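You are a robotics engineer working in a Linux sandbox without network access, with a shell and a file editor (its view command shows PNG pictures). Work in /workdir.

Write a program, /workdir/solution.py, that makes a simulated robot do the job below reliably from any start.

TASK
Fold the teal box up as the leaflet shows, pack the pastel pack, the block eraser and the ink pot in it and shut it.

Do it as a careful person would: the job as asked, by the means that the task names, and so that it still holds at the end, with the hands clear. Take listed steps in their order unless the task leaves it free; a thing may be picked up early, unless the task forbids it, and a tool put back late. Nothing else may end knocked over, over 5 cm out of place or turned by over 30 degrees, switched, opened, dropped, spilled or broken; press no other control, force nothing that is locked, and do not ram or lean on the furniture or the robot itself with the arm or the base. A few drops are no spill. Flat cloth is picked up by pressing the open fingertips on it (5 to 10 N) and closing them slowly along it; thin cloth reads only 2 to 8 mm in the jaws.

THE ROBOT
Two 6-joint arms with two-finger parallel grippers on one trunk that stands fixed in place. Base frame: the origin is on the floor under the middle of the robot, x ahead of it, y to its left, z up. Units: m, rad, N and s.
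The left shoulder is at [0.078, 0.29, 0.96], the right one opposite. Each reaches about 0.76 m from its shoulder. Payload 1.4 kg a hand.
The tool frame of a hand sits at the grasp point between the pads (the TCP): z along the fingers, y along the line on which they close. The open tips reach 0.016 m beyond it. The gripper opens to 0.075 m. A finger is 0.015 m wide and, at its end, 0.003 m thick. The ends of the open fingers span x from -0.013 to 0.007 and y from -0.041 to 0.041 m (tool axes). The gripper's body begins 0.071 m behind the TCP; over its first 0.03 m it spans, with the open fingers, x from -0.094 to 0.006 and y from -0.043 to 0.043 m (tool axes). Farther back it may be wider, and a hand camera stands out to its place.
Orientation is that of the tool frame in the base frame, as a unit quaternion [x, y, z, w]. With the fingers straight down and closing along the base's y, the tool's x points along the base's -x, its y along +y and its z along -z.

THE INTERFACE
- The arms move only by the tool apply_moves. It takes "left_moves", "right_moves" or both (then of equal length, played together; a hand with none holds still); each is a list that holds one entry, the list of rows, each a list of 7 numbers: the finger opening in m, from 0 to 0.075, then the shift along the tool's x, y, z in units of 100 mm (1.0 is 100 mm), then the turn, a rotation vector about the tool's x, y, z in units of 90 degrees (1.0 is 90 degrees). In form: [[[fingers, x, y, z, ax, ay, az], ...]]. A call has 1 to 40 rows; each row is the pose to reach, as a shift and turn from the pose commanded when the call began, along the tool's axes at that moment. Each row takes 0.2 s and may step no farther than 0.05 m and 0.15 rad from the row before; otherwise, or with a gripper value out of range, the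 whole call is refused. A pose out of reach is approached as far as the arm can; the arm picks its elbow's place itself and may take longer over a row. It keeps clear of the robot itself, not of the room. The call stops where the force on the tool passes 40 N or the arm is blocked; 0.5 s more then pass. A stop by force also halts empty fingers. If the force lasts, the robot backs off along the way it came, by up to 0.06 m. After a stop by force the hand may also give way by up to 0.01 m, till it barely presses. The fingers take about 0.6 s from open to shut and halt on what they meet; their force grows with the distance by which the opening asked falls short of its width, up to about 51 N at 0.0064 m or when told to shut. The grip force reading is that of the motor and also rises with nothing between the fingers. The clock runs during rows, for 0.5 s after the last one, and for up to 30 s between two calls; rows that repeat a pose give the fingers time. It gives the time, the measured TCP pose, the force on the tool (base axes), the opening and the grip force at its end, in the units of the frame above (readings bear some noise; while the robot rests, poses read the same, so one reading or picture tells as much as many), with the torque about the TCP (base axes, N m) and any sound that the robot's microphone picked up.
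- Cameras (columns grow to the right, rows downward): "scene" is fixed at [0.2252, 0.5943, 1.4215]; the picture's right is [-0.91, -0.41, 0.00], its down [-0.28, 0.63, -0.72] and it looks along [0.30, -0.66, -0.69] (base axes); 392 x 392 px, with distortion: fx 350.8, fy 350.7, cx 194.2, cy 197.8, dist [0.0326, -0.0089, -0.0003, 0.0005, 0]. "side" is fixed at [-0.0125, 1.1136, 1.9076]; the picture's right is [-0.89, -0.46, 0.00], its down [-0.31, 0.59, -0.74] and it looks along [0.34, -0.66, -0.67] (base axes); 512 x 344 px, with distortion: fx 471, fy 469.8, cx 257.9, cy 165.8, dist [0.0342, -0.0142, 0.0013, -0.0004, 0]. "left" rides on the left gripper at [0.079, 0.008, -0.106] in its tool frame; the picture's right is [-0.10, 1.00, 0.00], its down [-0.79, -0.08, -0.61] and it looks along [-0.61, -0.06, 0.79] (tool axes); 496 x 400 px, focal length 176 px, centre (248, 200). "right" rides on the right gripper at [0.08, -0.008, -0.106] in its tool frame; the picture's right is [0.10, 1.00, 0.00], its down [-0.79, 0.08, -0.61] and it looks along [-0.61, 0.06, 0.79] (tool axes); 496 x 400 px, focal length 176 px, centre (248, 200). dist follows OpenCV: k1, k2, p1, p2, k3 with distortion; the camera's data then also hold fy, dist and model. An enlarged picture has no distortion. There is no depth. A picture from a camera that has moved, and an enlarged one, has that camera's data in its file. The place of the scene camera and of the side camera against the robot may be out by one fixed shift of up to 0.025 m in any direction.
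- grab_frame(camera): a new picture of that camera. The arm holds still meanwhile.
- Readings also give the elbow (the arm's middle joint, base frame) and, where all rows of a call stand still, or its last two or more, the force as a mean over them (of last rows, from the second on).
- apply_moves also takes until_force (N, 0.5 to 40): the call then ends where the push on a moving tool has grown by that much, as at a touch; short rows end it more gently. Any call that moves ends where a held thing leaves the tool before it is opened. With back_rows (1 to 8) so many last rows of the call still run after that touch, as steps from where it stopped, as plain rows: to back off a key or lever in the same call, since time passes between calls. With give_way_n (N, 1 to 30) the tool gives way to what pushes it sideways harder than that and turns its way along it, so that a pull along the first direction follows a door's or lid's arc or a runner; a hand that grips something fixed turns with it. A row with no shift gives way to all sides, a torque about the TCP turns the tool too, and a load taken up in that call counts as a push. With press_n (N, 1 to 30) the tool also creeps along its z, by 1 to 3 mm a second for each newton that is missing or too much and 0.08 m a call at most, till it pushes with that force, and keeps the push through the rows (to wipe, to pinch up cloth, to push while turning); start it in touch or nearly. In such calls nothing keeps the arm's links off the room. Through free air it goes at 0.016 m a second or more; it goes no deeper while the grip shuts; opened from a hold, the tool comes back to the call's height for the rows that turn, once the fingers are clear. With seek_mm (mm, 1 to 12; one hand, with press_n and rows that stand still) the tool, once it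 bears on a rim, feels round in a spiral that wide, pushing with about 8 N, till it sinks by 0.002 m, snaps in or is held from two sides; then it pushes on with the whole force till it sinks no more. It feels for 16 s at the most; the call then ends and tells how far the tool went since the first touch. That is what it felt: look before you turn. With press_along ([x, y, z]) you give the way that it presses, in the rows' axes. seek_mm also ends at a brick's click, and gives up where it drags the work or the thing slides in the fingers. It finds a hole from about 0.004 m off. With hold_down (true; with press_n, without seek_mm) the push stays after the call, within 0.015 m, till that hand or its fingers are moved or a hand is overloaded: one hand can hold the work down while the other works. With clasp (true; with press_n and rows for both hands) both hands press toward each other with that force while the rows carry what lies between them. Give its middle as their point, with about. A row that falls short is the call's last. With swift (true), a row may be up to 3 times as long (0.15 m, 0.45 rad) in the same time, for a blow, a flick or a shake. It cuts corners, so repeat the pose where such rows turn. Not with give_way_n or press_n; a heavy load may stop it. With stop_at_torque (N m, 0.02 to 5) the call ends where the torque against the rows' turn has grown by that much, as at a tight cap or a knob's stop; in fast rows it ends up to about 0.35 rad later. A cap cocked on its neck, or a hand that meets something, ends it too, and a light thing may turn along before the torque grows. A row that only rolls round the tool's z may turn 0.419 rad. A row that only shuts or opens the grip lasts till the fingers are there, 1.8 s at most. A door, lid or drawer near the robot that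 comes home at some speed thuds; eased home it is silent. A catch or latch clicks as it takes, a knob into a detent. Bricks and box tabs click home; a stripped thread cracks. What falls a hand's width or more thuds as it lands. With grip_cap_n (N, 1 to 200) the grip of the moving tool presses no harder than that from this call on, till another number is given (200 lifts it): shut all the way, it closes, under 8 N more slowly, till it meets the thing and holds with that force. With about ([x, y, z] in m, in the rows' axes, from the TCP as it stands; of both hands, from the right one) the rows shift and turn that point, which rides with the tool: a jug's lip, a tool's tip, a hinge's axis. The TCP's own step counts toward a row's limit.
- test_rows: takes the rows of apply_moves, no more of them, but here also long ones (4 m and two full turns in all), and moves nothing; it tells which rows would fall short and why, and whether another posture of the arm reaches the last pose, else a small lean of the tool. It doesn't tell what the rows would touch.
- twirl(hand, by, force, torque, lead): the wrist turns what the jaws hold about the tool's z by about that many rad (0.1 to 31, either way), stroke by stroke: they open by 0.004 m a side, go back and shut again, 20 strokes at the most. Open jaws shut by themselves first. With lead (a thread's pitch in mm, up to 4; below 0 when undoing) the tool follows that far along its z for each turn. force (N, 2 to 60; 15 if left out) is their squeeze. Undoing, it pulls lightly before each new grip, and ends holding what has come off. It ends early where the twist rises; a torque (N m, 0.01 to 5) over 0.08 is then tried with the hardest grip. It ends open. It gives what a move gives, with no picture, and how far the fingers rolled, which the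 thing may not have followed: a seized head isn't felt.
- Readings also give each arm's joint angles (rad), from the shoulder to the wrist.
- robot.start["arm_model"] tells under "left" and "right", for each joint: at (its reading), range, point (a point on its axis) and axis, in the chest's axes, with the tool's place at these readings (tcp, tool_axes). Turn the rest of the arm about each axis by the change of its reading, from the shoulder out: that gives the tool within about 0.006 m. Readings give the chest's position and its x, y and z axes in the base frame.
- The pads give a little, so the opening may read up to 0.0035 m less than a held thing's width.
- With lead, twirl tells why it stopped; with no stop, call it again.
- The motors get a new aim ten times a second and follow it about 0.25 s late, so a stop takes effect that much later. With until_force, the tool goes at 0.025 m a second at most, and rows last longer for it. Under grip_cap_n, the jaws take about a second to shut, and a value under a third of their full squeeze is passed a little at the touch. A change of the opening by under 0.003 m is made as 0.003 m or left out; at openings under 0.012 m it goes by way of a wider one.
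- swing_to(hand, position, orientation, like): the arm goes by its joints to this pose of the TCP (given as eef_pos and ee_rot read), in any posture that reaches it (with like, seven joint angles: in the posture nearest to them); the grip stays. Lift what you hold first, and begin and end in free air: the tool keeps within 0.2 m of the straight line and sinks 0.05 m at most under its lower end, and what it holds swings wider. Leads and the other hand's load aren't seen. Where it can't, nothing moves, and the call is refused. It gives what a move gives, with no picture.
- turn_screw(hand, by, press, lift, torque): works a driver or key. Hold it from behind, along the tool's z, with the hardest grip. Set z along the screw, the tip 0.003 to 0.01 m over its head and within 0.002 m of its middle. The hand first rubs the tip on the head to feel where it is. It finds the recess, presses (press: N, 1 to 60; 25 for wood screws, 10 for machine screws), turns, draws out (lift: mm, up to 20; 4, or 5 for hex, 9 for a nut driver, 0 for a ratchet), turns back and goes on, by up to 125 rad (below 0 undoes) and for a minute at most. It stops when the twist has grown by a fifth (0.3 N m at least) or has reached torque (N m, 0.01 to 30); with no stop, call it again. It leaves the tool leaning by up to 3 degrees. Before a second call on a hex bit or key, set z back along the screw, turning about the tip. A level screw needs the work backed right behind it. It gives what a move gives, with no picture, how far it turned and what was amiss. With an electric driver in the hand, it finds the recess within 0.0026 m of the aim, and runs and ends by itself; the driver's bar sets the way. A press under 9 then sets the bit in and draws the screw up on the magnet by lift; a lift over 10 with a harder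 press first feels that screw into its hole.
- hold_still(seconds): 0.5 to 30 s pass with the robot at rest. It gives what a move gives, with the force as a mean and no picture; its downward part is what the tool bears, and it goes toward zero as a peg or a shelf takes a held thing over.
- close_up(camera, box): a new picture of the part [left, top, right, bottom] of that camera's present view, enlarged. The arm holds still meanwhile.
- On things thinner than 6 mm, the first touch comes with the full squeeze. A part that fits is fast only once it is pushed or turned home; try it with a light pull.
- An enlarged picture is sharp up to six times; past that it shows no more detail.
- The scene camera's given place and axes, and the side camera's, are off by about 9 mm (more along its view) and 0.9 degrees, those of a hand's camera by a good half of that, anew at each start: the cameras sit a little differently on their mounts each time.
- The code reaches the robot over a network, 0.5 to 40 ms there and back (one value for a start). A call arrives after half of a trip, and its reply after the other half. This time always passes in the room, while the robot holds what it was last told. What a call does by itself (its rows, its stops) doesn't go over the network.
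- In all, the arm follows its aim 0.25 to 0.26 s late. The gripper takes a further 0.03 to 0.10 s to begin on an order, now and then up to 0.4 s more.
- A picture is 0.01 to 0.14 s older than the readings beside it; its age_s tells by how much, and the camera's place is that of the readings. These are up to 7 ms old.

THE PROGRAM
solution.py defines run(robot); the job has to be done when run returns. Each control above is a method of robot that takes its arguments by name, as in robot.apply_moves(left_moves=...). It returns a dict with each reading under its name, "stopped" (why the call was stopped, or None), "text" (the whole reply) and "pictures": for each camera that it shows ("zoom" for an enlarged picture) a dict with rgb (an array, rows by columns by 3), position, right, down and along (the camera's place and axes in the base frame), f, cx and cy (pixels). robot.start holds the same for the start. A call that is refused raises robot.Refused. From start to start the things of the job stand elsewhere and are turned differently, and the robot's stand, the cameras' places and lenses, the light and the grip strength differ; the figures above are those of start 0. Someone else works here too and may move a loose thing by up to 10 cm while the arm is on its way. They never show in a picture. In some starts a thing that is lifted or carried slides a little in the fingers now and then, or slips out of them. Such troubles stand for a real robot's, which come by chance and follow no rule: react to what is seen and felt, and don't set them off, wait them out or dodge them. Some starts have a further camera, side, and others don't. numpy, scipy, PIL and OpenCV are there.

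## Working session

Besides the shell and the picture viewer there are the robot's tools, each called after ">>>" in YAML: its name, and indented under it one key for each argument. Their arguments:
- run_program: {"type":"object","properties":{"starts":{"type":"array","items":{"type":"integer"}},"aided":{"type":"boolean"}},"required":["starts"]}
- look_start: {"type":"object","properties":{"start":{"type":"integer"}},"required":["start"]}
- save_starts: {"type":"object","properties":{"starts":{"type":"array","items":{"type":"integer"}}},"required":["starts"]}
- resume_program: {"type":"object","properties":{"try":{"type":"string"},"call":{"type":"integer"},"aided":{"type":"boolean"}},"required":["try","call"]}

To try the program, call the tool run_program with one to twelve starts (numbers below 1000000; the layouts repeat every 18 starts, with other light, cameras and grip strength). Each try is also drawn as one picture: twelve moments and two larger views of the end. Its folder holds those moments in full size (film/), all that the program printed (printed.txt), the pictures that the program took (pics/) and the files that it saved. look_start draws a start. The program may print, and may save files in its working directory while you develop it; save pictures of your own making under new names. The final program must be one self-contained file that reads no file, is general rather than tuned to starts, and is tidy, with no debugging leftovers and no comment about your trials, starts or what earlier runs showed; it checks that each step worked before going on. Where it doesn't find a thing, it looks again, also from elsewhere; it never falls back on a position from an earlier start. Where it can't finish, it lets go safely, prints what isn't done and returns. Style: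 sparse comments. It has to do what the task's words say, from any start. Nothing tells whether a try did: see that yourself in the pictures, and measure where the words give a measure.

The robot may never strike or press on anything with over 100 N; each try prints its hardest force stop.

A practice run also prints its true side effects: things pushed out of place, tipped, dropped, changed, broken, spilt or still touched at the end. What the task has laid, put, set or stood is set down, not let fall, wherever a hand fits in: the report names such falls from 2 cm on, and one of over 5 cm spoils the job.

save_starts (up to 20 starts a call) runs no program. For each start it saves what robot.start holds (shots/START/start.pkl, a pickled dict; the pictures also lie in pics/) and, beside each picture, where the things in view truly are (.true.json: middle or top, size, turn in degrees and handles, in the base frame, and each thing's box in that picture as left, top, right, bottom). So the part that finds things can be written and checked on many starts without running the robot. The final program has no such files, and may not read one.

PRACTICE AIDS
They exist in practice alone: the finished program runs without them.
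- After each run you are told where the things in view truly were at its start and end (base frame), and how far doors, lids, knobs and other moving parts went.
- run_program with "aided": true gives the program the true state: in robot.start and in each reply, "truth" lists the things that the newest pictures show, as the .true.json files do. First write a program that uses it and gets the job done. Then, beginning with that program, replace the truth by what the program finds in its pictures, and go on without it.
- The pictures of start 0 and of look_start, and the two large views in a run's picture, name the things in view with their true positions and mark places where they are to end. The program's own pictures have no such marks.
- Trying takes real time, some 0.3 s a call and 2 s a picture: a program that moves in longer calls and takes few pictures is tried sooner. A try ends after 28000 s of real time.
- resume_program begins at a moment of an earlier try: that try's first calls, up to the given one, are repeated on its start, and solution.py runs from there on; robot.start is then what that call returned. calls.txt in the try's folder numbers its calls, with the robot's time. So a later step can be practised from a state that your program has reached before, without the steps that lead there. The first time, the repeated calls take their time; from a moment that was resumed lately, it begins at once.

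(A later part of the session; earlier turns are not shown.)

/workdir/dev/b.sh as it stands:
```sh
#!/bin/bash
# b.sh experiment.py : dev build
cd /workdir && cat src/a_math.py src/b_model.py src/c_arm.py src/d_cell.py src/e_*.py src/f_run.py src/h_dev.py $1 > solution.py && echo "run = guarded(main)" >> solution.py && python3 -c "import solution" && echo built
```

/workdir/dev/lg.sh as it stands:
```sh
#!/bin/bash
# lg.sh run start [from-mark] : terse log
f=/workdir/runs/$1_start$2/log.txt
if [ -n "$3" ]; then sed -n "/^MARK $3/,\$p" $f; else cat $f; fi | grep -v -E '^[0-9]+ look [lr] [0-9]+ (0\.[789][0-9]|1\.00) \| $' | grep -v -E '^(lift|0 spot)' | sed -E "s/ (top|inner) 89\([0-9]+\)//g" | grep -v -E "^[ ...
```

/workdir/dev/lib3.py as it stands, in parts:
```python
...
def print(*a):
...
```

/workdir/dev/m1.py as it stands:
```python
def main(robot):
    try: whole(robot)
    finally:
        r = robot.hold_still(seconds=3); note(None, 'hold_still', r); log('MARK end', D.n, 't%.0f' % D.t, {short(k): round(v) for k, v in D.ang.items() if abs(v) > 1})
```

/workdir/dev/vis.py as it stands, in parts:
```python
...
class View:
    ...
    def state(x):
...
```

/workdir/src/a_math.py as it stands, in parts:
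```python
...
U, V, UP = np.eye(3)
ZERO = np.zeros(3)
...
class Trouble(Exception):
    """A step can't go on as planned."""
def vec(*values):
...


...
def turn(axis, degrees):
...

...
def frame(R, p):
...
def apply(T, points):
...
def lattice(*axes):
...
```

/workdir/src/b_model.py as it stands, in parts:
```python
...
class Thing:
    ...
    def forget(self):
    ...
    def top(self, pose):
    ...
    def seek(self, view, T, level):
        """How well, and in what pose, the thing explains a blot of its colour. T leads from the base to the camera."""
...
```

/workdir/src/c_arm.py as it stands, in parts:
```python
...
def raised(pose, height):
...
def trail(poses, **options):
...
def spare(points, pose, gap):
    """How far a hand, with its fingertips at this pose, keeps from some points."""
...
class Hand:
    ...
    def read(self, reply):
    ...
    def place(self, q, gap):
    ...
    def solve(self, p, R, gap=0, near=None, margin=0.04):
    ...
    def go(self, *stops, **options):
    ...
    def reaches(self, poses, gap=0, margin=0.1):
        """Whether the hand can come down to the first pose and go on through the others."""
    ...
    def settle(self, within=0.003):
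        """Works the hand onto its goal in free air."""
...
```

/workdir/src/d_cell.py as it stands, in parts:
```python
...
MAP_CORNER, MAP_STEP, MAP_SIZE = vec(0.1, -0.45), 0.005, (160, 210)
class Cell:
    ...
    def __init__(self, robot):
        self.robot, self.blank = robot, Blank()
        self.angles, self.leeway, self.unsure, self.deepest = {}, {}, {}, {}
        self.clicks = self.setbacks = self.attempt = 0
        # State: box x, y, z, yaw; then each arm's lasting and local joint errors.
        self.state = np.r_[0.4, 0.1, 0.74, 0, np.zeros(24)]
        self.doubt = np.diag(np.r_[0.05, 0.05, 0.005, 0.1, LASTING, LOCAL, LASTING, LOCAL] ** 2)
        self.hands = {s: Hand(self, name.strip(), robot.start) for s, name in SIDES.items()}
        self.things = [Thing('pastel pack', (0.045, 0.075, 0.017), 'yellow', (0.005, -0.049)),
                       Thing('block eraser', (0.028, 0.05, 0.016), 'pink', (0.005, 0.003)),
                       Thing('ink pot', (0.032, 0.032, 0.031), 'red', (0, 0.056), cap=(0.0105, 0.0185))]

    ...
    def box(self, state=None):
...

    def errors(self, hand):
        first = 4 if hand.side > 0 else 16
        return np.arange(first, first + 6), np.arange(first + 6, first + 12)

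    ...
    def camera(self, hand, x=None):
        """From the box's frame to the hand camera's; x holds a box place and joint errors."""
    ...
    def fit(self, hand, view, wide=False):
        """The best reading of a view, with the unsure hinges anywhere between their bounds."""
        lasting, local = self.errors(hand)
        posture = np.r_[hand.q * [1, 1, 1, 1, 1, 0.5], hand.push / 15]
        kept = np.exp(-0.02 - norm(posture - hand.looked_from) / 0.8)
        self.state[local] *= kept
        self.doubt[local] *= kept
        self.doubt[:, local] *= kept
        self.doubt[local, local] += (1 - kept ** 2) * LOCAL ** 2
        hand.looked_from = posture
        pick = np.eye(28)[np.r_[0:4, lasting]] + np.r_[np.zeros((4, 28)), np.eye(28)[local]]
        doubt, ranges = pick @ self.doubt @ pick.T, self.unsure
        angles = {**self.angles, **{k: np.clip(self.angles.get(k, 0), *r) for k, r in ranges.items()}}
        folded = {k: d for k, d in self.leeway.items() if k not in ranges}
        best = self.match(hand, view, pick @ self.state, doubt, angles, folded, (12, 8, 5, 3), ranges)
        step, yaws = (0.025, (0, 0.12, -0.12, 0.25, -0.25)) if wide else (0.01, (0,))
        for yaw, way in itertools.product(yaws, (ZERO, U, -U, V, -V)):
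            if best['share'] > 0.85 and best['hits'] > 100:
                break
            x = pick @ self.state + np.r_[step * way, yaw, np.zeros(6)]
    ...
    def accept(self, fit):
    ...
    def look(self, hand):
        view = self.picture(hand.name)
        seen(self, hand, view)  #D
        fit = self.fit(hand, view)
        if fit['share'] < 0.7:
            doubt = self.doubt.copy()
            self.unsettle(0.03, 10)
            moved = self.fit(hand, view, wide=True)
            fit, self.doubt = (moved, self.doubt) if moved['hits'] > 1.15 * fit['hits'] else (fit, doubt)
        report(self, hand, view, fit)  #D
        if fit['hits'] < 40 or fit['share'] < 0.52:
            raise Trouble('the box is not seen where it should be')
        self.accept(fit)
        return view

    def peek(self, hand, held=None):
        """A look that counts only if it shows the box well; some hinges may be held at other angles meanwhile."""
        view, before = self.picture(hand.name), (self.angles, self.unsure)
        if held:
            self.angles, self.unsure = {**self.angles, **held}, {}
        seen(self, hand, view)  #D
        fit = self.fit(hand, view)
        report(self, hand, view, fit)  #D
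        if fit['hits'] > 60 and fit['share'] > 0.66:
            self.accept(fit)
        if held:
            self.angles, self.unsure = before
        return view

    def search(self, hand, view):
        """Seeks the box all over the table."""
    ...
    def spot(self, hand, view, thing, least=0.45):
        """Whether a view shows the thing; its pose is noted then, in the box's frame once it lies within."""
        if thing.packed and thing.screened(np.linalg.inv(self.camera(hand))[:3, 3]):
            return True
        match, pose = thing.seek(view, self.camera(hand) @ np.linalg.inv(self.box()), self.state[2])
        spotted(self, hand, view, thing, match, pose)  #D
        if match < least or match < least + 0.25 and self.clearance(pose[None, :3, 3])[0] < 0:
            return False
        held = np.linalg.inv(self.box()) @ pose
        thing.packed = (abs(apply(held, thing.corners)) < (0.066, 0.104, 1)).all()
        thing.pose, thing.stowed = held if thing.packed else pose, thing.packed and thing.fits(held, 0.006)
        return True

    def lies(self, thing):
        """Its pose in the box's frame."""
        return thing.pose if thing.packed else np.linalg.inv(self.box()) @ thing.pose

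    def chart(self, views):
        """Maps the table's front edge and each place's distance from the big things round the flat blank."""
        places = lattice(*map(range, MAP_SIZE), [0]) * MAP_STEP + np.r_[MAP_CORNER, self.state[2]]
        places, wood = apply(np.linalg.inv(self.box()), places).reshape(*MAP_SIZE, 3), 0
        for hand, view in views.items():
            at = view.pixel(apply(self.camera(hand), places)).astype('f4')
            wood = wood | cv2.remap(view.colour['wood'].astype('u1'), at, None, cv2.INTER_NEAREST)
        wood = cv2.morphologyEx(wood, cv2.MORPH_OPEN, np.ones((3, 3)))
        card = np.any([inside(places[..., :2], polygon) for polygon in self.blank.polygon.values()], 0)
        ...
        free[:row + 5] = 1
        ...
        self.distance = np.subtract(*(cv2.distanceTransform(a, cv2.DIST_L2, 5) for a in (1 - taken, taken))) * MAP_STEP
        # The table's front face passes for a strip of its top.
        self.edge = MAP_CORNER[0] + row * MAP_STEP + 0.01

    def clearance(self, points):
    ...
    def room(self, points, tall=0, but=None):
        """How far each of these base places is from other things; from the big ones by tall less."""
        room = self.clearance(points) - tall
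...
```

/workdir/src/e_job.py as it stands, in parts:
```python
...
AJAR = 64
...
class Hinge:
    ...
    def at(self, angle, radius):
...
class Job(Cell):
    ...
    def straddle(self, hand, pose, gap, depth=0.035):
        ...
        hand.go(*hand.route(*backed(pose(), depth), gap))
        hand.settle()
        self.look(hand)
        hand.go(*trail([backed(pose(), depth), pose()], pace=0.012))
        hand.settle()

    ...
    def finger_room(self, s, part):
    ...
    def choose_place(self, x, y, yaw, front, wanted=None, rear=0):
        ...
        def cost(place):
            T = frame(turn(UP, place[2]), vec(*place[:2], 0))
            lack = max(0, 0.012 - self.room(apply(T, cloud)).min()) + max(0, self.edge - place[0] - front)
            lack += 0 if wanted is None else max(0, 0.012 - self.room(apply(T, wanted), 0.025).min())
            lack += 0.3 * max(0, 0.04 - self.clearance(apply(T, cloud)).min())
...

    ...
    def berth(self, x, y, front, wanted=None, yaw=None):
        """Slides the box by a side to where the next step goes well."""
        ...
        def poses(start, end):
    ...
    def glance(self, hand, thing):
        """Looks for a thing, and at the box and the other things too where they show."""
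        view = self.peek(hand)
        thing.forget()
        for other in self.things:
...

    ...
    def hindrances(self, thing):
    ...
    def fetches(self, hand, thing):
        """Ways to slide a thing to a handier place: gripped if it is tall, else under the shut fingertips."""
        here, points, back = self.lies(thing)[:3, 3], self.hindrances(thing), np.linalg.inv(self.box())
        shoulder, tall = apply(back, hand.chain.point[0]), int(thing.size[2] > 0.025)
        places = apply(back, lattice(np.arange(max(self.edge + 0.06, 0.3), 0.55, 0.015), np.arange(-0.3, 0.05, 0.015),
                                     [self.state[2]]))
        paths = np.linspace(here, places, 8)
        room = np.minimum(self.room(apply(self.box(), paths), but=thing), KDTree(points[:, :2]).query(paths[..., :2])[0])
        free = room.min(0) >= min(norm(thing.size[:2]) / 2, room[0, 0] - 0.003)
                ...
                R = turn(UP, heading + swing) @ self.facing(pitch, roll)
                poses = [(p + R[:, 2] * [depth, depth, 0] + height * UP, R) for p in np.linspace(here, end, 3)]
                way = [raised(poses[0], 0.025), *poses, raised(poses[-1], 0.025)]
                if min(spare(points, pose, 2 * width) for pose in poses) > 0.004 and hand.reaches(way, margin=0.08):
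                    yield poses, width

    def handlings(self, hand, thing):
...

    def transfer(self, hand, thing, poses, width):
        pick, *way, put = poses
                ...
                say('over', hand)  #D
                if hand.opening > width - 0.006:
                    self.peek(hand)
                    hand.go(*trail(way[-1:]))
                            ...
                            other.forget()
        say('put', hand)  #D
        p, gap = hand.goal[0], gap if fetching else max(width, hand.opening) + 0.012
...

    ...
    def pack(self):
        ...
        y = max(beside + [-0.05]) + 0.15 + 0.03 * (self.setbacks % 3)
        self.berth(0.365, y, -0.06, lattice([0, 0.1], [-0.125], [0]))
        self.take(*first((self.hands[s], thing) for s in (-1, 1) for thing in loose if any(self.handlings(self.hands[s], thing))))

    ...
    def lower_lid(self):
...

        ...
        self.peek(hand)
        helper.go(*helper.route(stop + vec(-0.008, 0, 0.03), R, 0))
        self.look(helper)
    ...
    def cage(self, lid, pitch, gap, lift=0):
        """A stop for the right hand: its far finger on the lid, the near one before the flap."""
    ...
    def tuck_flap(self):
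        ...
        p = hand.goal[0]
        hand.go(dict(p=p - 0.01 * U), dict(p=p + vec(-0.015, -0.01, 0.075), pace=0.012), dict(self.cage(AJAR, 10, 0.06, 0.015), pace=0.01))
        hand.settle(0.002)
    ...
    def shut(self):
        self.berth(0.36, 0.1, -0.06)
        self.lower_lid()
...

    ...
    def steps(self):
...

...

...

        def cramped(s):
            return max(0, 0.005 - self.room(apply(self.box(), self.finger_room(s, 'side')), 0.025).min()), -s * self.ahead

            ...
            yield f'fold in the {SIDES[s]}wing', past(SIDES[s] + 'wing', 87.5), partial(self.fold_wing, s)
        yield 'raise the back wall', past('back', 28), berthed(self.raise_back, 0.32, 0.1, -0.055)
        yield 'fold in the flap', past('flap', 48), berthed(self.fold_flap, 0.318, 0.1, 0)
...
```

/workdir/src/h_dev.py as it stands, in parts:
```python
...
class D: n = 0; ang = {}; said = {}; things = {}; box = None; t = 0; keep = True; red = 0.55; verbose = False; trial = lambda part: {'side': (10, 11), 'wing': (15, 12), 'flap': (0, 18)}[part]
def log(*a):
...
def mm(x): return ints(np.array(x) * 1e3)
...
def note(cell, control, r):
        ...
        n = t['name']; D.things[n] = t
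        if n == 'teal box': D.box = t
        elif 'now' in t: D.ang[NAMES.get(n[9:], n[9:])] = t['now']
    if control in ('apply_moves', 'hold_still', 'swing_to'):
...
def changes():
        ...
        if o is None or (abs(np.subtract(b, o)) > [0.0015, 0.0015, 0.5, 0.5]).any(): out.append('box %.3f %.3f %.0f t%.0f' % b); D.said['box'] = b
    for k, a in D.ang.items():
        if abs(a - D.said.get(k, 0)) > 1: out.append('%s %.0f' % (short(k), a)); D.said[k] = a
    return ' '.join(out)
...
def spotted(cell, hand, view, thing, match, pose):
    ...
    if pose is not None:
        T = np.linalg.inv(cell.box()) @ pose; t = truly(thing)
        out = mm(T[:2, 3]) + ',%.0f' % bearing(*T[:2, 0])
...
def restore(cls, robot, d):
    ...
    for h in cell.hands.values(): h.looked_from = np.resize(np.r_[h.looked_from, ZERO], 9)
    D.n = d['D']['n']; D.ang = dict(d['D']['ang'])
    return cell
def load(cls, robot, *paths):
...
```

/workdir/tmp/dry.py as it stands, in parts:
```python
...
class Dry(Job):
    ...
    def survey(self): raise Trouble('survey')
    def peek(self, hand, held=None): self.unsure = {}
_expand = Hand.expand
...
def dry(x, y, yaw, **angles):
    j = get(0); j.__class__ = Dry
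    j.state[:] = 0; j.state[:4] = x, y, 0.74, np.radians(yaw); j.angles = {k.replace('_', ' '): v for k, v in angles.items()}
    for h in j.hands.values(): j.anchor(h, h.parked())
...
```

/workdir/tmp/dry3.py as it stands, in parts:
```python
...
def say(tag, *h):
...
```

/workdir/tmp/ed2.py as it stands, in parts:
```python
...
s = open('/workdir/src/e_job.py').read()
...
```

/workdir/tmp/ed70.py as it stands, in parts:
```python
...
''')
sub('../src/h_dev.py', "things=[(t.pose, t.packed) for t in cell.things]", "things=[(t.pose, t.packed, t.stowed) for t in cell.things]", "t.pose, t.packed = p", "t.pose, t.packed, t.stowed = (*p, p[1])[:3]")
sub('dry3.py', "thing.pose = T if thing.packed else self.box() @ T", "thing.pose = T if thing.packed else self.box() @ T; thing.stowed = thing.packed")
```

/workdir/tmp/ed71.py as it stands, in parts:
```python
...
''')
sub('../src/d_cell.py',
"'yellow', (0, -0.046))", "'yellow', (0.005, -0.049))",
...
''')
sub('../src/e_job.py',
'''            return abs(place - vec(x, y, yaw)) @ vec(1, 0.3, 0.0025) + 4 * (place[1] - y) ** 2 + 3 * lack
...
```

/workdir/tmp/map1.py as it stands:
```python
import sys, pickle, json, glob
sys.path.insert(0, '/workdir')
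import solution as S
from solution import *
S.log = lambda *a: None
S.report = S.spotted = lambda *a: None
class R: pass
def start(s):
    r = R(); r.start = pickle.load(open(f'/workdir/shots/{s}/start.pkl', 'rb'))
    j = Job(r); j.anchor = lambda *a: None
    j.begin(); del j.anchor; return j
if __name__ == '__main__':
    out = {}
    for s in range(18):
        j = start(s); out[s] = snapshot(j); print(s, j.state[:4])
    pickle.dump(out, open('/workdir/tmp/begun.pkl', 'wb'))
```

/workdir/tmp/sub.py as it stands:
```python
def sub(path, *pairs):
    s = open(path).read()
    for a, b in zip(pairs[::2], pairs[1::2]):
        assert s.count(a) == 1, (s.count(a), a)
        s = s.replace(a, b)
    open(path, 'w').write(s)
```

```bash
cd /workdir/tmp && cat > rep10.py <<'EOF'
from map1 import *
import re
E = []
for d in sorted(glob.glob('/workdir/runs/06[4-7]_start*')):
    L = open(d + '/log.txt').read()
    if 'MARK 00' not in L: continue
    c0 = pickle.load(open(sorted(glob.glob(d + '/spot_*.pkl'))[0], 'rb'))['state']['cell']
    b0 = np.array(re.search(r'box (0\.\d+) (-?0\.\d+)', L).groups(), float)
    la = np.r_[4:10, 16:22]
    C = c0['doubt'][:2][:, la] @ np.linalg.inv(c0['doubt'][np.ix_(la, la)])
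    row = []
    for m in '01', '06', '09', '13':
        if 'MARK ' + m not in L: continue
        c = pickle.load(open(d + '/state_%s.pkl' % m, 'rb'))['cell']
        b = np.array(re.findall(r'box (0\.\d+) (-?0\.\d+)', L.split('MARK ' + m)[0])[-1], float)
        mark = c0['state'][:2] + C @ (c['state'][la] - c0['state'][la])
        row.append(np.r_[int(m), c['state'][:2] - c0['state'][:2] - (b - b0), c['state'][:2] - mark - (b - b0), c['state'][:2] - b])
    E += row
E = np.array(E)
for m in 1, 6, 9, 13:
    e = E[E[:, 0] == m, 1:] * 1e3
    print(m, len(e), 'mean', e.mean(0).round(1), 'rms', np.sqrt((e ** 2).mean(0)).round(1), 'max', abs(e).max(0).round())
EOF
python3 rep10.py
```

```text
1 36 mean [ 2.   1.8  1.7  1.8 -1.   2.2] rms [ 5.3  8.2  2.3  4.7 10.   6.6] max [10. 28.  8. 10. 25. 20.]
6 36 mean [3.9 0.7 3.8 0.5 0.9 1. ] rms [5.7 8.1 4.2 3.7 9.2 6.8] max [14. 23.  7.  8. 20. 15.]
9 34 mean [ 3.8 -0.8  3.3 -1.   1.2 -0.3] rms [5.3 6.3 4.1 4.2 7.6 4.5] max [11. 14.  9.  9. 18.  9.]
13 34 mean [ 2.5 -0.9  1.9 -0.7 -0.1 -0.4] rms [4.7 6.9 3.  3.3 7.2 6.2] max [11. 13.  6.  7. 18. 15.]
```

```bash
cd /workdir/tmp && cat map1.py map2.py | cut -c1-220
```

```text
import sys, pickle, json, glob
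sys.path.insert(0, '/workdir')
import solution as S
from solution import *
S.log = lambda *a: None
S.report = S.spotted = lambda *a: None
class R: pass
def start(s):
    r = R(); r.start = pickle.load(open(f'/workdir/shots/{s}/start.pkl', 'rb'))
    j = Job(r); j.anchor = lambda *a: None
    j.begin(); del j.anchor; return j
if __name__ == '__main__':
    out = {}
    for s in range(18):
        j = start(s); out[s] = snapshot(j); print(s, j.state[:4])
    pickle.dump(out, open('/workdir/tmp/begun.pkl', 'wb'))
from map1 import *
B = pickle.load(open('begun.pkl', 'rb'))
def get(s):
    r = R(); r.start = pickle.load(open(f'/workdir/shots/{s}/start.pkl', 'rb'))
    return restore(Job, r, pickle.loads(pickle.dumps(B[s])))
def truth(s):
    th = {}
    for f in glob.glob(f'/workdir/shots/{s}/pics/*.true.json'):
        for t in json.load(open(f))['things']: th.setdefault(t['name'], t)
    return th
if __name__ == '__main__':
    xs, ys = np.arange(0.85, 0.1, -0.003), np.arange(0.6, -0.35, -0.003)
    G = np.stack([*np.meshgrid(xs, ys, indexing='ij'), np.full((len(xs), len(ys)), 0.74)], -1)
    tiles = []
    for s in range(18):
        j = get(s); im = np.zeros((*G.shape[:2], 3), 'u1'); 
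        for side, h in j.hands.items():
            v = View(j.robot.start['pictures'][h.name])
            P = apply(j.camera(h) @ np.linalg.inv(j.box()), G); at = v.pixel(P).astype('f4')
            w = cv2.remap(v.rgb, at[..., 0], at[..., 1], cv2.INTER_LINEAR)
            ok = (w.max(2) > 75) & (P[..., 2] > 0.02) & ((im.max(2) == 0) | (G[..., 1] < j.state[1]))
            im[ok] = w[ok]
        im = im[..., ::-1].copy()
        for x in np.arange(0.2, 0.81, 0.1):
            for y in np.arange(-0.3, 0.55, 0.1): cv2.circle(im, (int((0.6 - y) / 0.003), int((0.85 - x) / 0.003)), 3 if abs(y) < 0.01 else 1, (255, 0, 0), -1)
        cv2.putText(im, str(s), (3, 18), 0, 0.7, (255, 255, 255), 2); tiles.append(im)
    cv2.imwrite('m.png', np.vstack([np.hstack(tiles[i:i + 6]) for i in (0, 6, 12)]))
```

```bash
cd /workdir && cat > tmp/ed72.py <<'EOF'
from sub import sub
sub('../src/d_cell.py',
'''        # State: box x, y, z, yaw; then each arm's lasting and local joint errors.
''','''        # State: box x, y, z, yaw; each arm's lasting and local joint errors; later the box's first place.
''',
'''    def errors(self, hand):
''','''    def mapped(self, state=None):
        """From the box's frame to the map's, which is tied to where the box first lay."""
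        return self.first_place @ np.linalg.inv(self.box(self.state[28:])) @ self.box(state)

    def errors(self, hand):
''',
'''        pick = np.eye(28)[np.r_[0:4, lasting]] + np.r_[np.zeros((4, 28)), np.eye(28)[local]]
''','''        pick = np.eye(len(self.state))[np.r_[0:4, lasting]]
        pick[range(4, 10), local] = 1
''',
'''thing.seek(view, self.camera(hand) @ np.linalg.inv(self.box()), self.state[2])''',
'''thing.seek(view, self.camera(hand) @ np.linalg.inv(self.mapped()), self.mapped()[2, 3])''',
'''        held = np.linalg.inv(self.box()) @ pose
''','''        held = np.linalg.inv(self.mapped()) @ pose
''',
'''else np.linalg.inv(self.box()) @ thing.pose''','''else np.linalg.inv(self.mapped()) @ thing.pose''',
'''        places = lattice(*map(range, MAP_SIZE), [0])''','''        twin = np.r_[0:28, 0:4]
        self.state, self.doubt, self.first_place = self.state[twin], self.doubt[np.ix_(twin, twin)], self.box()
        places = lattice(*map(range, MAP_SIZE), [0])''',
'''        # The table's front face passes for a strip of its top.
        self.edge = MAP_CORNER[0] + row * MAP_STEP + 0.01
''','''        # Seen from before it, the table's front face passes for a strip of its top.
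        edge, eye = MAP_CORNER[0] + row * MAP_STEP, (self.box() @ np.linalg.inv(self.camera(hand)))[0, 3]
        self.edge = edge + 0.005 + 0.2 * max(0, edge - eye)
''',
"How far each of these base places is", "How far each of these places on the map is")
sub('../src/e_job.py',
'''            T = frame(turn(UP, place[2]), vec(*place[:2], 0))
            lack = max(0, 0.012 - self.room(apply(T, cloud)).min()) + max(0, self.edge - place[0] - front)
''','''            T = self.mapped(vec(*place[:2], self.state[2], np.radians(place[2])))
            lack = max(0, 0.012 - self.room(apply(T, cloud)).min()) + max(0, self.edge - T[0, 3] - front)
''',
'''self.hindrances(thing), np.linalg.inv(self.box())
''','''self.hindrances(thing), np.linalg.inv(self.mapped())
''',
'''np.arange(-0.3, 0.05, 0.015),
                                     [self.state[2]]))
''','''np.arange(-0.3, 0.05, 0.015), [0]))
        places[:, 2] = 0
''',
"self.room(apply(self.box(), paths), but=thing)", "self.room(apply(self.mapped(), paths), but=thing)",
"paths = np.linspace(here, places, 8)", "paths = np.linspace(here, places, 16)",
'''                poses = [(p + R[:, 2] * [depth, depth, 0] + height * UP, R) for p in np.linspace(here, end, 3)]
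                way = [raised(poses[0], 0.025), *poses, raised(poses[-1], 0.025)]
                if min(spare(points, pose, 2 * width) for pose in poses) > 0.004 and hand.reaches(way, margin=0.08):
                    yield poses, width
''','''                poses = [(p + R[:, 2] * [depth, depth, 0] + height * UP, R) for p in np.linspace(here, end, 17)]
                way = [raised(poses[0], 0.025), *poses[::8], raised(poses[-1], 0.025)]
                if hand.solve(*poses[0], margin=0.08) is not None and all(
                        spare(points, pose, 2 * width) > 0.006 for pose in poses) and hand.reaches(way, margin=0.08):
                    yield poses[::8], width
''',
"self.room(apply(self.box(), self.finger_room(s, 'side')), 0.025)", "self.room(apply(self.mapped(), self.finger_room(s, 'side')), 0.025)",
'''        hand.settle()
        self.peek(hand)
        helper.go(''','''        helper.go(''',
"dict(p=p + vec(-0.015, -0.01, 0.075), pace=0.012), dict(self.cage(AJAR, 10, 0.06, 0.015), pace=0.01))",
"dict(p=p + vec(-0.015, -0.01, 0.095), pace=0.012),\n                dict(self.cage(AJAR, 10, 0.06, 0.038), pace=0.01), self.cage(AJAR, 10, 0.06, 0.015))",
"self.berth(0.36, 0.1, -0.06)", "self.berth(0.36, 0.1, -0.047)",
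"self.berth(0.365, y, -0.06,", "self.berth(0.365, y, -0.047,",
"0.32, 0.1, -0.055)", "0.32, 0.1, -0.05)")
sub('../src/h_dev.py',
"T = np.linalg.inv(cell.box()) @ pose", "T = np.linalg.inv(cell.mapped()) @ pose",
"    D.n = d['D']['n']; D.ang", "    if len(cell.state) == 28 and hasattr(cell, 'edge'): w = np.r_[0:28, 0:4]; cell.state, cell.doubt, cell.first_place = cell.state[w], cell.doubt[np.ix_(w, w)], cell.box()\n    D.n = d['D']['n']; D.ang")
sub('dry.py', "j.state[:] = 0; j.state[:4]", "j.state[4:28] = 0; j.state[:4]")
EOF
cd tmp && python3 ed72.py && cd .. && dev/b.sh dev/m1.py && cd tmp && python3 dry.py "(0.32,0.33,0.34,0.35)" flap wings; python3 dry.py "(0.36,0.375,0.385,0.395)" back shut; python3 dry.py "(0.38,0.41,0.42)" front;  python3 dry.py "(0.46,0.48,0.49)" rock
```

```text
built
== flap
0.32 99/99 -25,48,120,0       99/99 -25,48,120,0       99/99 -25,48,120,0      
0.33 99/99 -25,52,120,0       99/99 -25,48,120,0       99/99 -12,52,120,0      
0.34 99/99 -25,52,120,0       99/99 -25,52,120,0       99/99 -12,52,120,0      
0.35 99/99 -25,52,120,0       99/99 -25,52,120,0       99/99 -25,52,120,0      
== wings
0.32 66/99 0,0,               66/99 0,0,               68/99 0,0,              
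0.33 66/99 0,0,               66/99 0,0,               68/99 0,0,              
0.34 66/99 0,0,               66/99 0,0,               69/99 0,0,              
0.35 66/99 0,0,               68/99 0,0,               69/99 0,0,              
== back
0.36 22/53 5,56               19/52 5,56               17/51 5,56              
0.375 24/68 5,56               20/67 5,56               18/66 5,56              
0.385 25/76 15,56              21/77 5,56               19/76 5,56              
0.395 25/85 15,56              22/87 5,56               19/86 5,56              
== shut
0.36 19/15                    22/15                    23/15                   
0.375 20/25                    22/23                    23/22                   
0.385 20/27                    23/28                    23/29                   
0.395 21/36                    23/37                    23/37                   
== front
0.38 20/26 0 0                24/26 0 0                33/26 0 0               
0.41 26/56 0 0                29/55 0 0                23/55 0 0               
0.42 28/65 0 0                31/65 0 0                25/65 0 0               
== rock
0.46 99/81 ((-1, 8), np.float64(62.0), 0.03) 99/61 ((-1, 0), np.float64(62.0), 0.03) 99/61 ((-1, 0), np.float64(62.0), 0.03)
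0.48 99/81 ((-1, 0), np.float64(62.0), 0.03) 99/81 ((-1, 0), np.float64(62.0), 0.03) 99/99 ((1, 8), np.float64(62.0), 0.03)
0.49 99/91 ((-1, 0), np.float64(62.0), 0.03) 99/91 ((-1, 0), np.float64(62.0), 0.03) 99/99 ((1, 8), np.float64(62.0), 0.03)
```

```bash
cd /workdir && for s in 56 58 64; do grep -B4 -A9 '!! fold up' runs/067_start$s/log.txt | cut -c1-210; echo; done; W=170 dev/lg.sh 067 60 | sed -n 3,45p | grep -v spot
```

```text
lift right side pitch 0
93 look r 202 0.88 | 
94 edge r@-2,-138,1 e-2,3,1 f0,15,-1 g41 | 
   >> 104 stopped in row 3 (right hand): the arm was blocked; the commanded pose is now the measured one
104 !! fold up the right side: a move was cut short  | RS 36
112 look l 249 0.94 RS 15(36) | 
116 look l 138 0.63 RS 15(36) | 
117 hold l@-5,45,0 e-5,0,-3 f0,-4,-19 g0 | 
lift right side pitch 0
126 over r@0,-79,25 e0,1,-1 f0,4,-2 g41 | RS 134
129 look l 135 0.87 RS 83(80) | RFE -1 RS 80 RBE -1
MARK 01 129 t222 {'LS': 78, 'RFE': -1, 'RS': 80, 'RBE': -1}
MARK 02 129 t222 {'LS': 78, 'RFE': -1, 'RS': 80, 'RBE': -1}
133 look l 173 0.90 | 

lift right side pitch 0
80 look r 169 0.86 | box 0.365 0.111 0 t0
81 edge r@-2,-138,2 e-2,3,2 f1,15,-1 g41 | 
   >> 88 stopped in row 3 (right hand): the arm was blocked; the commanded pose is now the measured one
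88 !! fold up the right side: a move was cut short  | RS 37
96 look l 299 0.95 RS 12(37) | box 0.365 0.112 -1 t0
100 look l 152 0.65 RS 13(37) | 
101 hold l@-2,47,-1 e-2,2,-4 f0,-5,-19 g0 | 
lift right side pitch 0
110 over r@-1,-79,24 e-1,0,-3 f0,5,0 g41 | box 0.365 0.111 0 t0 RS 134
113 look l 153 0.87 | RFE -1 RS 80 RBE -1
MARK 01 113 t191 {'LFE': -1, 'LS': 80, 'RFE': -1, 'LBE': -1, 'RS': 80, 'RBE': -1}
MARK 02 113 t191 {'LFE': -1, 'LS': 80, 'RFE': -1, 'LBE': -1, 'RS': 80, 'RBE': -1}
117 look l 186 0.94 | 

lift right side pitch 0
81 look r 171 0.81 | 
82 edge r@-5,-137,3 e-5,4,3 f0,15,-2 g41 | box 0.354 0.135 3 t0
   >> 91 stopped in row 3 (right hand): the arm was blocked; the commanded pose is now the measured one
91 !! fold up the right side: a move was cut short  | RS 8
99 look l 247 0.96 RS 3(8) | 
104 look l 202 0.91 | 
105 hold l@-3,43,3 e-3,-2,0 f0,-9,-20 g0 | 
lift right side pitch 0
108 look r 176 0.85 | box 0.354 0.133 3 t0
109 edge r@1,-136,2 e1,5,2 f0,16,-1 g42 | 
pry 16/-1/17 26/-1/26 33/-1/32 117/-6/115
115 look l 149 0.89 LS 85(80) RS 59(67) | RS 67
119 look l 168 0.85 LS 86(80) RS 61(67) | box 0.354 0.131 3 t0

27 look l 355 0.96 | box 0.417 0.035 31 t0
34 hold r@1,-40,-1 e1,5,-4 f0,8,-19 g0 | 
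38 edge l@-1,139,0 e-1,-2,0 f1,-15,0 g42 | 
pry 4/-1/4 7/-1/6 10/-1/9 15/-1/13 15/-1/13 21/-1/18 29/-0/26 41/0/36 137/72/38
49 look r 172 0.86 | LS 38
53 hold r@-1,-41,1 e-1,4,-2 f0,4,-20 g0 | 
64 over l@-1,79,27 e-1,-1,0 f0,-4,1 g41 | LS 132
67 look r 160 0.87 | LFE -1 LS 80 LBE -1
MARK 00 67 t93 {'LFE': -1, 'LS': 80, 'LBE': -1}
berth 360,70 0.0 gain 0.252
71 look l 222 0.97 | box 0.415 0.035 31 t0
74 carried l@29,145,25 e1,-1,-1 f0,0,0 g2 | box 0.365 0.067 0 t0
76 look l 197 0.95 | box 0.362 0.068 -1 t0
80 hold l@-2,46,0 e-2,1,-3 f0,-9,-20 g0 | 
84 edge r@-2,-138,1 e-2,3,1 f0,15,-1 g41 | 
pry 6/-0/4 8/-0/5 9/-0/6 14/-0/10 15/-0/11 20/0/15 20/-0/15 31/1/24 138/61/40
95 look l 148 0.83 LS 85(80) | box 0.362 0.066 -1 t0 RS 40
99 look l 195 0.84 LS 85(80) | 
100 hold l@-4,46,-1 e-4,1,-4 f0,-4,-19 g0 | 
108 over r@-1,-80,26 e-1,0,-1 f1,3,-2 g40 | RS 133
111 look l 126 0.74 LS 86(80) RS 58(80) | RFE -1 RS 80 RBE -1
112 look r 162 0.68 LS 86(80) | 
MARK 01 112 t177 {'LFE': -1, 'LS': 80, 'LBE': -1, 'RFE': -1, 'RS': 80, 'RBE': -1}
MARK 02 112 t177 {'LFE': -1, 'LS': 80, 'LBE': -1, 'RFE': -1, 'RS': 80, 'RBE': -1}
116 look l 176 0.80 LS 86(80) | 
117 hold l@-13,49,0 e-3,4,-3 f0,0,-19 g0 | 
plan right back ear 0,150 (80, 1, 0)
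121 look r 115 0.95 LS 85(80) | 
123 rolled r@41,-89,24 e6,2,0 f-1,0,1 g4 | RS 77 RBE 147
127 look r 336 0.86 LS 84(80) | RBE 87
MARK 03 127 t218 {'LFE': -1, 'LS': 80, 'LBE': -1, 'RFE': -1, 'RS': 77, 'RBE': 87}
plan right front ear 40,150 (80, -1, -12)
130 look r 187 0.89 LS 85(80) | 
133 rolled r@-38,-90,23 e-3,1,-1 f0,0,0 g5 | box 0.361 0.064 -2 t0 RFE 143 RS 78
137 look r 278 0.83 LS 84(80) | RFE 86 RS 76
MARK 04 137 t245 {'LFE': -1, 'LS': 80, 'LBE': -1, 'RFE': 86, 'RS': 76, 'RBE': 86}
141 look r 155 0.86 LS 84(80) | 
```

```bash
cd /workdir && cat > tmp/ed73.py <<'EOF'
from sub import sub
sub('../src/h_dev.py',
"        if n == 'teal box': D.box = t\n", "        if n == 'folded red t-shirt' and t['centre'][2] > 0.762: D.things['shirt'] = t\n        if n == 'teal box': D.box = t\n",
"    for k, a in D.ang.items():\n        if abs(a - D.said", """    for k in 'shirt', 'pastel pack', 'block eraser', 'ink pot':
        if k in D.things:
            b = (*D.things[k]['centre'][:2], D.things[k]['yaw']); o = D.said.get(k)
            if o is None or (abs(np.subtract(b, o)) > [0.004, 0.004, 3]).any():
                D.said[k] = b
                if o is not None and (k == 'shirt' or D.ang.get('flap', 0) < 30): out.append('MOVED %s %s,%d' % (k.split()[-1], mm(np.subtract(b, o)[:2]), b[2] - o[2]))
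    for k, a in D.ang.items():
        if abs(a - D.said""")
EOF
cd tmp && python3 ed73.py && cd .. && dev/b.sh dev/m1.py && cd tmp && (python3 dry3.py "(1,4,5)" 2>&1 | cut -c1-200 & python3 dry3.py "(0,8,11,16)" 2>&1 | cut -c1-200; wait)
```

```text
built
== 1 edge 0.285
   ack the things 99/53 berth 365,100 0.0 gain 0.089; pastel pack 3 0 -90/0 -90/0 145,-280; 6; pastel pack 6 45 90/0 0/0 -3,-49
   ack the things 99/83 8; block eraser 6 28 21/4 0/4 -3,7
   ack the things 99/99 ink pot 3 32 -1/36 -1/36 79,-265; 5; ink pot 6 32 89/12 75/12 -11,49
== 4 edge 0.320
   ack the things 99/55 berth 365,120 0.0 gain 0.196; 9; 6; pastel pack 6 45 -22/0 0/0 -3,-49
   ack the things 99/99 13; ink pot 6 32 26/32 90/32 -3,56
   ack the things 99/60 block eraser 3 0 -232/39 -232/39 45,-225; 5; block eraser 6 28 -232/12 90/12 5,7
== 5 edge 0.300
   ack the things 99/42 berth 365,140 0.0 gain 0.153; 14; 6; pastel pack 6 45 39/0 0/0 -3,-49
   ack the things 99/61 5; block eraser 6 28 54/16 15/16 5,7
   ack the things 82/89 ink pot 3 32 26/45 26/45 59,-258; 6; ink pot 6 32 26/24 60/24 -3,56
== 0 edge 0.245
   ack the things 99/38 berth 365,100 0.0 gain 0.056; 5; 6; pastel pack 6 45 54/0 0/0 -3,-49
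   ack the things 99/57 8; block eraser 6 28 -233/4 0/4 -3,7
   ack the things 99/94 ink pot 3 32 22/33 22/33 53,-202; 5; ink pot 6 32 22/12 75/12 -11,49
== 8 edge 0.195
   ack the things 99/12 berth 365,100 0.0 gain 0.056; pastel pack 3 0 -48/0 -48/0 -20,-160; 6; pastel pack 6 45 -48/0 0/0 -3,-49
   ack the things 99/74 8; block eraser 6 28 14/4 0/4 -3,7
   ack the things 99/99 5; ink pot 6 32 65/12 75/12 -11,49
== 11 edge 0.205
   ack the things 99/35 berth 365,100 0.0 gain 0.056; 6; pastel pack 6 45 20/0 0/0 -3,-49
   ack the things 99/2 block eraser 3 0 31/3 31/3 25,-175; 8; block eraser 6 28 31/4 0/4 -3,7
   ack the things 99/99 11; ink pot 6 32 27/12 90/12 -11,49
== 16 edge 0.185
   ack the things 99/13 berth 365,100 0.0 gain 0.061; pastel pack 3 0 -59/0 -59/0 -65,-160; 6; pastel pack 6 45 -59/0 0/0 -3,-49
   ack the things 99/78 8; block eraser 6 28 -31/4 0/4 -3,7
   ack the things 99/99 7; ink pot 6 32 8/20 75/20 -3,56
```

```bash
cd /workdir && grep -h -A1 -E '^[0-9]+ over r@.*g[234][0-9] ' runs/06[4-7]_start*/log.txt | grep ' look r' | awk '{print $4"/"$5}' | sort -t/ -k2 -n | head -24 | tr '\n' ' '; echo; grep -h -A1 -E '^[0-9]+ over r@.*g[234][0-9] ' runs/06[4-7]_start*/log.txt | grep -c ' look r'; grep -l -E 'box 0\.[0-9]+ .*' runs/06*/log.txt | while read f; do python3 - "$f" <<'EOF'
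import re,sys
L=open(sys.argv[1]).read().split('\n'); prev=None
for l in L:
    m=re.search(r'box (0\.\d+) (-?0\.\d+) (-?\d+)',l)
    if m:
        p=float(m[1]),float(m[2])
        if prev and ' look ' in l and abs(p[0]-prev[0])+abs(p[1]-prev[1])>0.04: print(sys.argv[1][5:-8], prev, l[:110])
        prev=p
EOF
done | head -20
```

```text
0/0.00 102/0.59 174/0.61 123/0.62 169/0.62 99/0.67 124/0.68 223/0.68 131/0.69 86/0.69 137/0.70 146/0.70 205/0.72 212/0.72 74/0.72 136/0.73 163/0.74 99/0.74 158/0.75 167/0.75 200/0.75 82/0.75 89/0.75 89/0.75 
99
063_start22 (0.359, 0.112) 177 look r 217 0.81 | box 0.423 0.113 0 t0 LFE 85 RS 80 RFE 84
063_start22 (0.357, 0.111) 191 look r 228 0.81 | box 0.426 0.114 1 t0 RS 81
063_start22 (0.376, 0.114) 202 look r 210 0.84 RS 82(79) | box 0.428 0.126 4 t0 front -0 RS 79
063_start22 (0.354, 0.112) 227 look r 214 0.81 | box 0.417 0.112 0 t0 front 1 RS 80
063_start22 (0.349, 0.104) 243 look r 217 0.81 | box 0.415 0.119 1 t0 back -0
063_start22 (0.347, 0.108) 257 look r 219 0.84 RBE 88(85) | box 0.416 0.125 2 t0 LFE 83 front -0 RS 80
063_start22 (0.353, 0.13) 268 look r 214 0.90 RBE 88(85) | box 0.417 0.133 4 t0 RS 80
063_start22 (0.355, 0.109) 291 look r 216 0.79 | box 0.424 0.116 1 t0 RS 80
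063_start22 (0.353, 0.118) 307 look r 216 0.82 | box 0.426 0.123 3 t0 RS 81
063_start22 (0.378, 0.119) 318 look r 195 0.80 RS 79(75) | box 0.430 0.132 5 t0 front 0 RS 75
063_start33 (0.338, 0.096) 247 look r 224 0.83 | box 0.373 0.089 -1 t0 front 25 RS 72
064_start27 (0.38, 0.094) 456 look l 51 0.53 RBE 75(90) LBE 61(86) top 89(86) inner 89(93) LW 92(89) back 83(49) lid 50(24) flap 61(66) 
064_start30 (0.381, 0.114) 193 look r 195 0.84 | box 0.333 0.110 0 t0 RS 79 front 29
066_start48 (0.388, 0.114) 247 look r 198 0.74 | box 0.330 0.111 0 t0 front 30
```

```bash
cd /workdir && cat > tmp/ed74.py <<'EOF'
from sub import sub
sub('../src/d_cell.py',
'''            self.angles, self.unsure = before
        return view
''','''            self.angles, self.unsure = before
        return view, fit['share']
''',
'''raise Trouble('the box is not seen where it should be')
        self.accept(fit)
        return view
''','''raise Trouble('the box is not seen where it should be')
        self.accept(fit)
''')
s = open('../src/e_job.py').read()
a = s.index("                if hand.opening > width - 0.006:\n"); b = s.index("        say('put', hand)")
s = s[:a] + '''                if hand.opening > width - 0.006 and not self.lower_in(hand, way[-1], put):
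                    hand.go(dict(push=ZERO), *trail(way[::-1], pace=0.02), *trail([pick], pace=0.008))
                    for other in self.things:
                        other.forget()
                    raise Trouble(f'the {thing.name} found no place in the box')
''' + s[b:]
open('../src/e_job.py', 'w').write(s)
sub('../src/e_job.py',
"        view = self.peek(hand)\n", "        view, _ = self.peek(hand)\n",
'''    def transfer(self''', '''    def lower_in(self, hand, over, put):
        """Whether the box shows below and the held thing comes down on its floor."""
        if self.peek(hand)[1] < 0.45:
            return False
        hand.go(*trail([over]))
        hand.settle(0.002)
        hand.go(*trail([put], pace=0.008), dict(push=-2 * UP, rows=2))
        return hand.at[2] < put[0][2] + 0.0085

    def transfer(self''')
EOF
cd tmp && python3 ed74.py && sed -i 's/def peek(self, hand, held=None): self.unsure = {}/def peek(self, hand, held=None): self.unsure = {}; return None, 1/' dry.py && cd .. && grep -n 'self.look(' src/e_job.py | grep '=' ; dev/b.sh dev/m1.py && cd tmp && python3 dry3.py "(2,)" 2>&1 | cut -c1-200
```

```text
built
== 2 edge 0.235
   ack the things 99/24 berth 365,100 0.0 gain 0.056; 6; pastel pack 6 45 31/0 0/0 -3,-49
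   ack the things 99/99 11; block eraser 6 50 35/20 75/20 5,7
   ack the things 99/99 10; ink pot 6 32 14/16 90/16 -3,56
```

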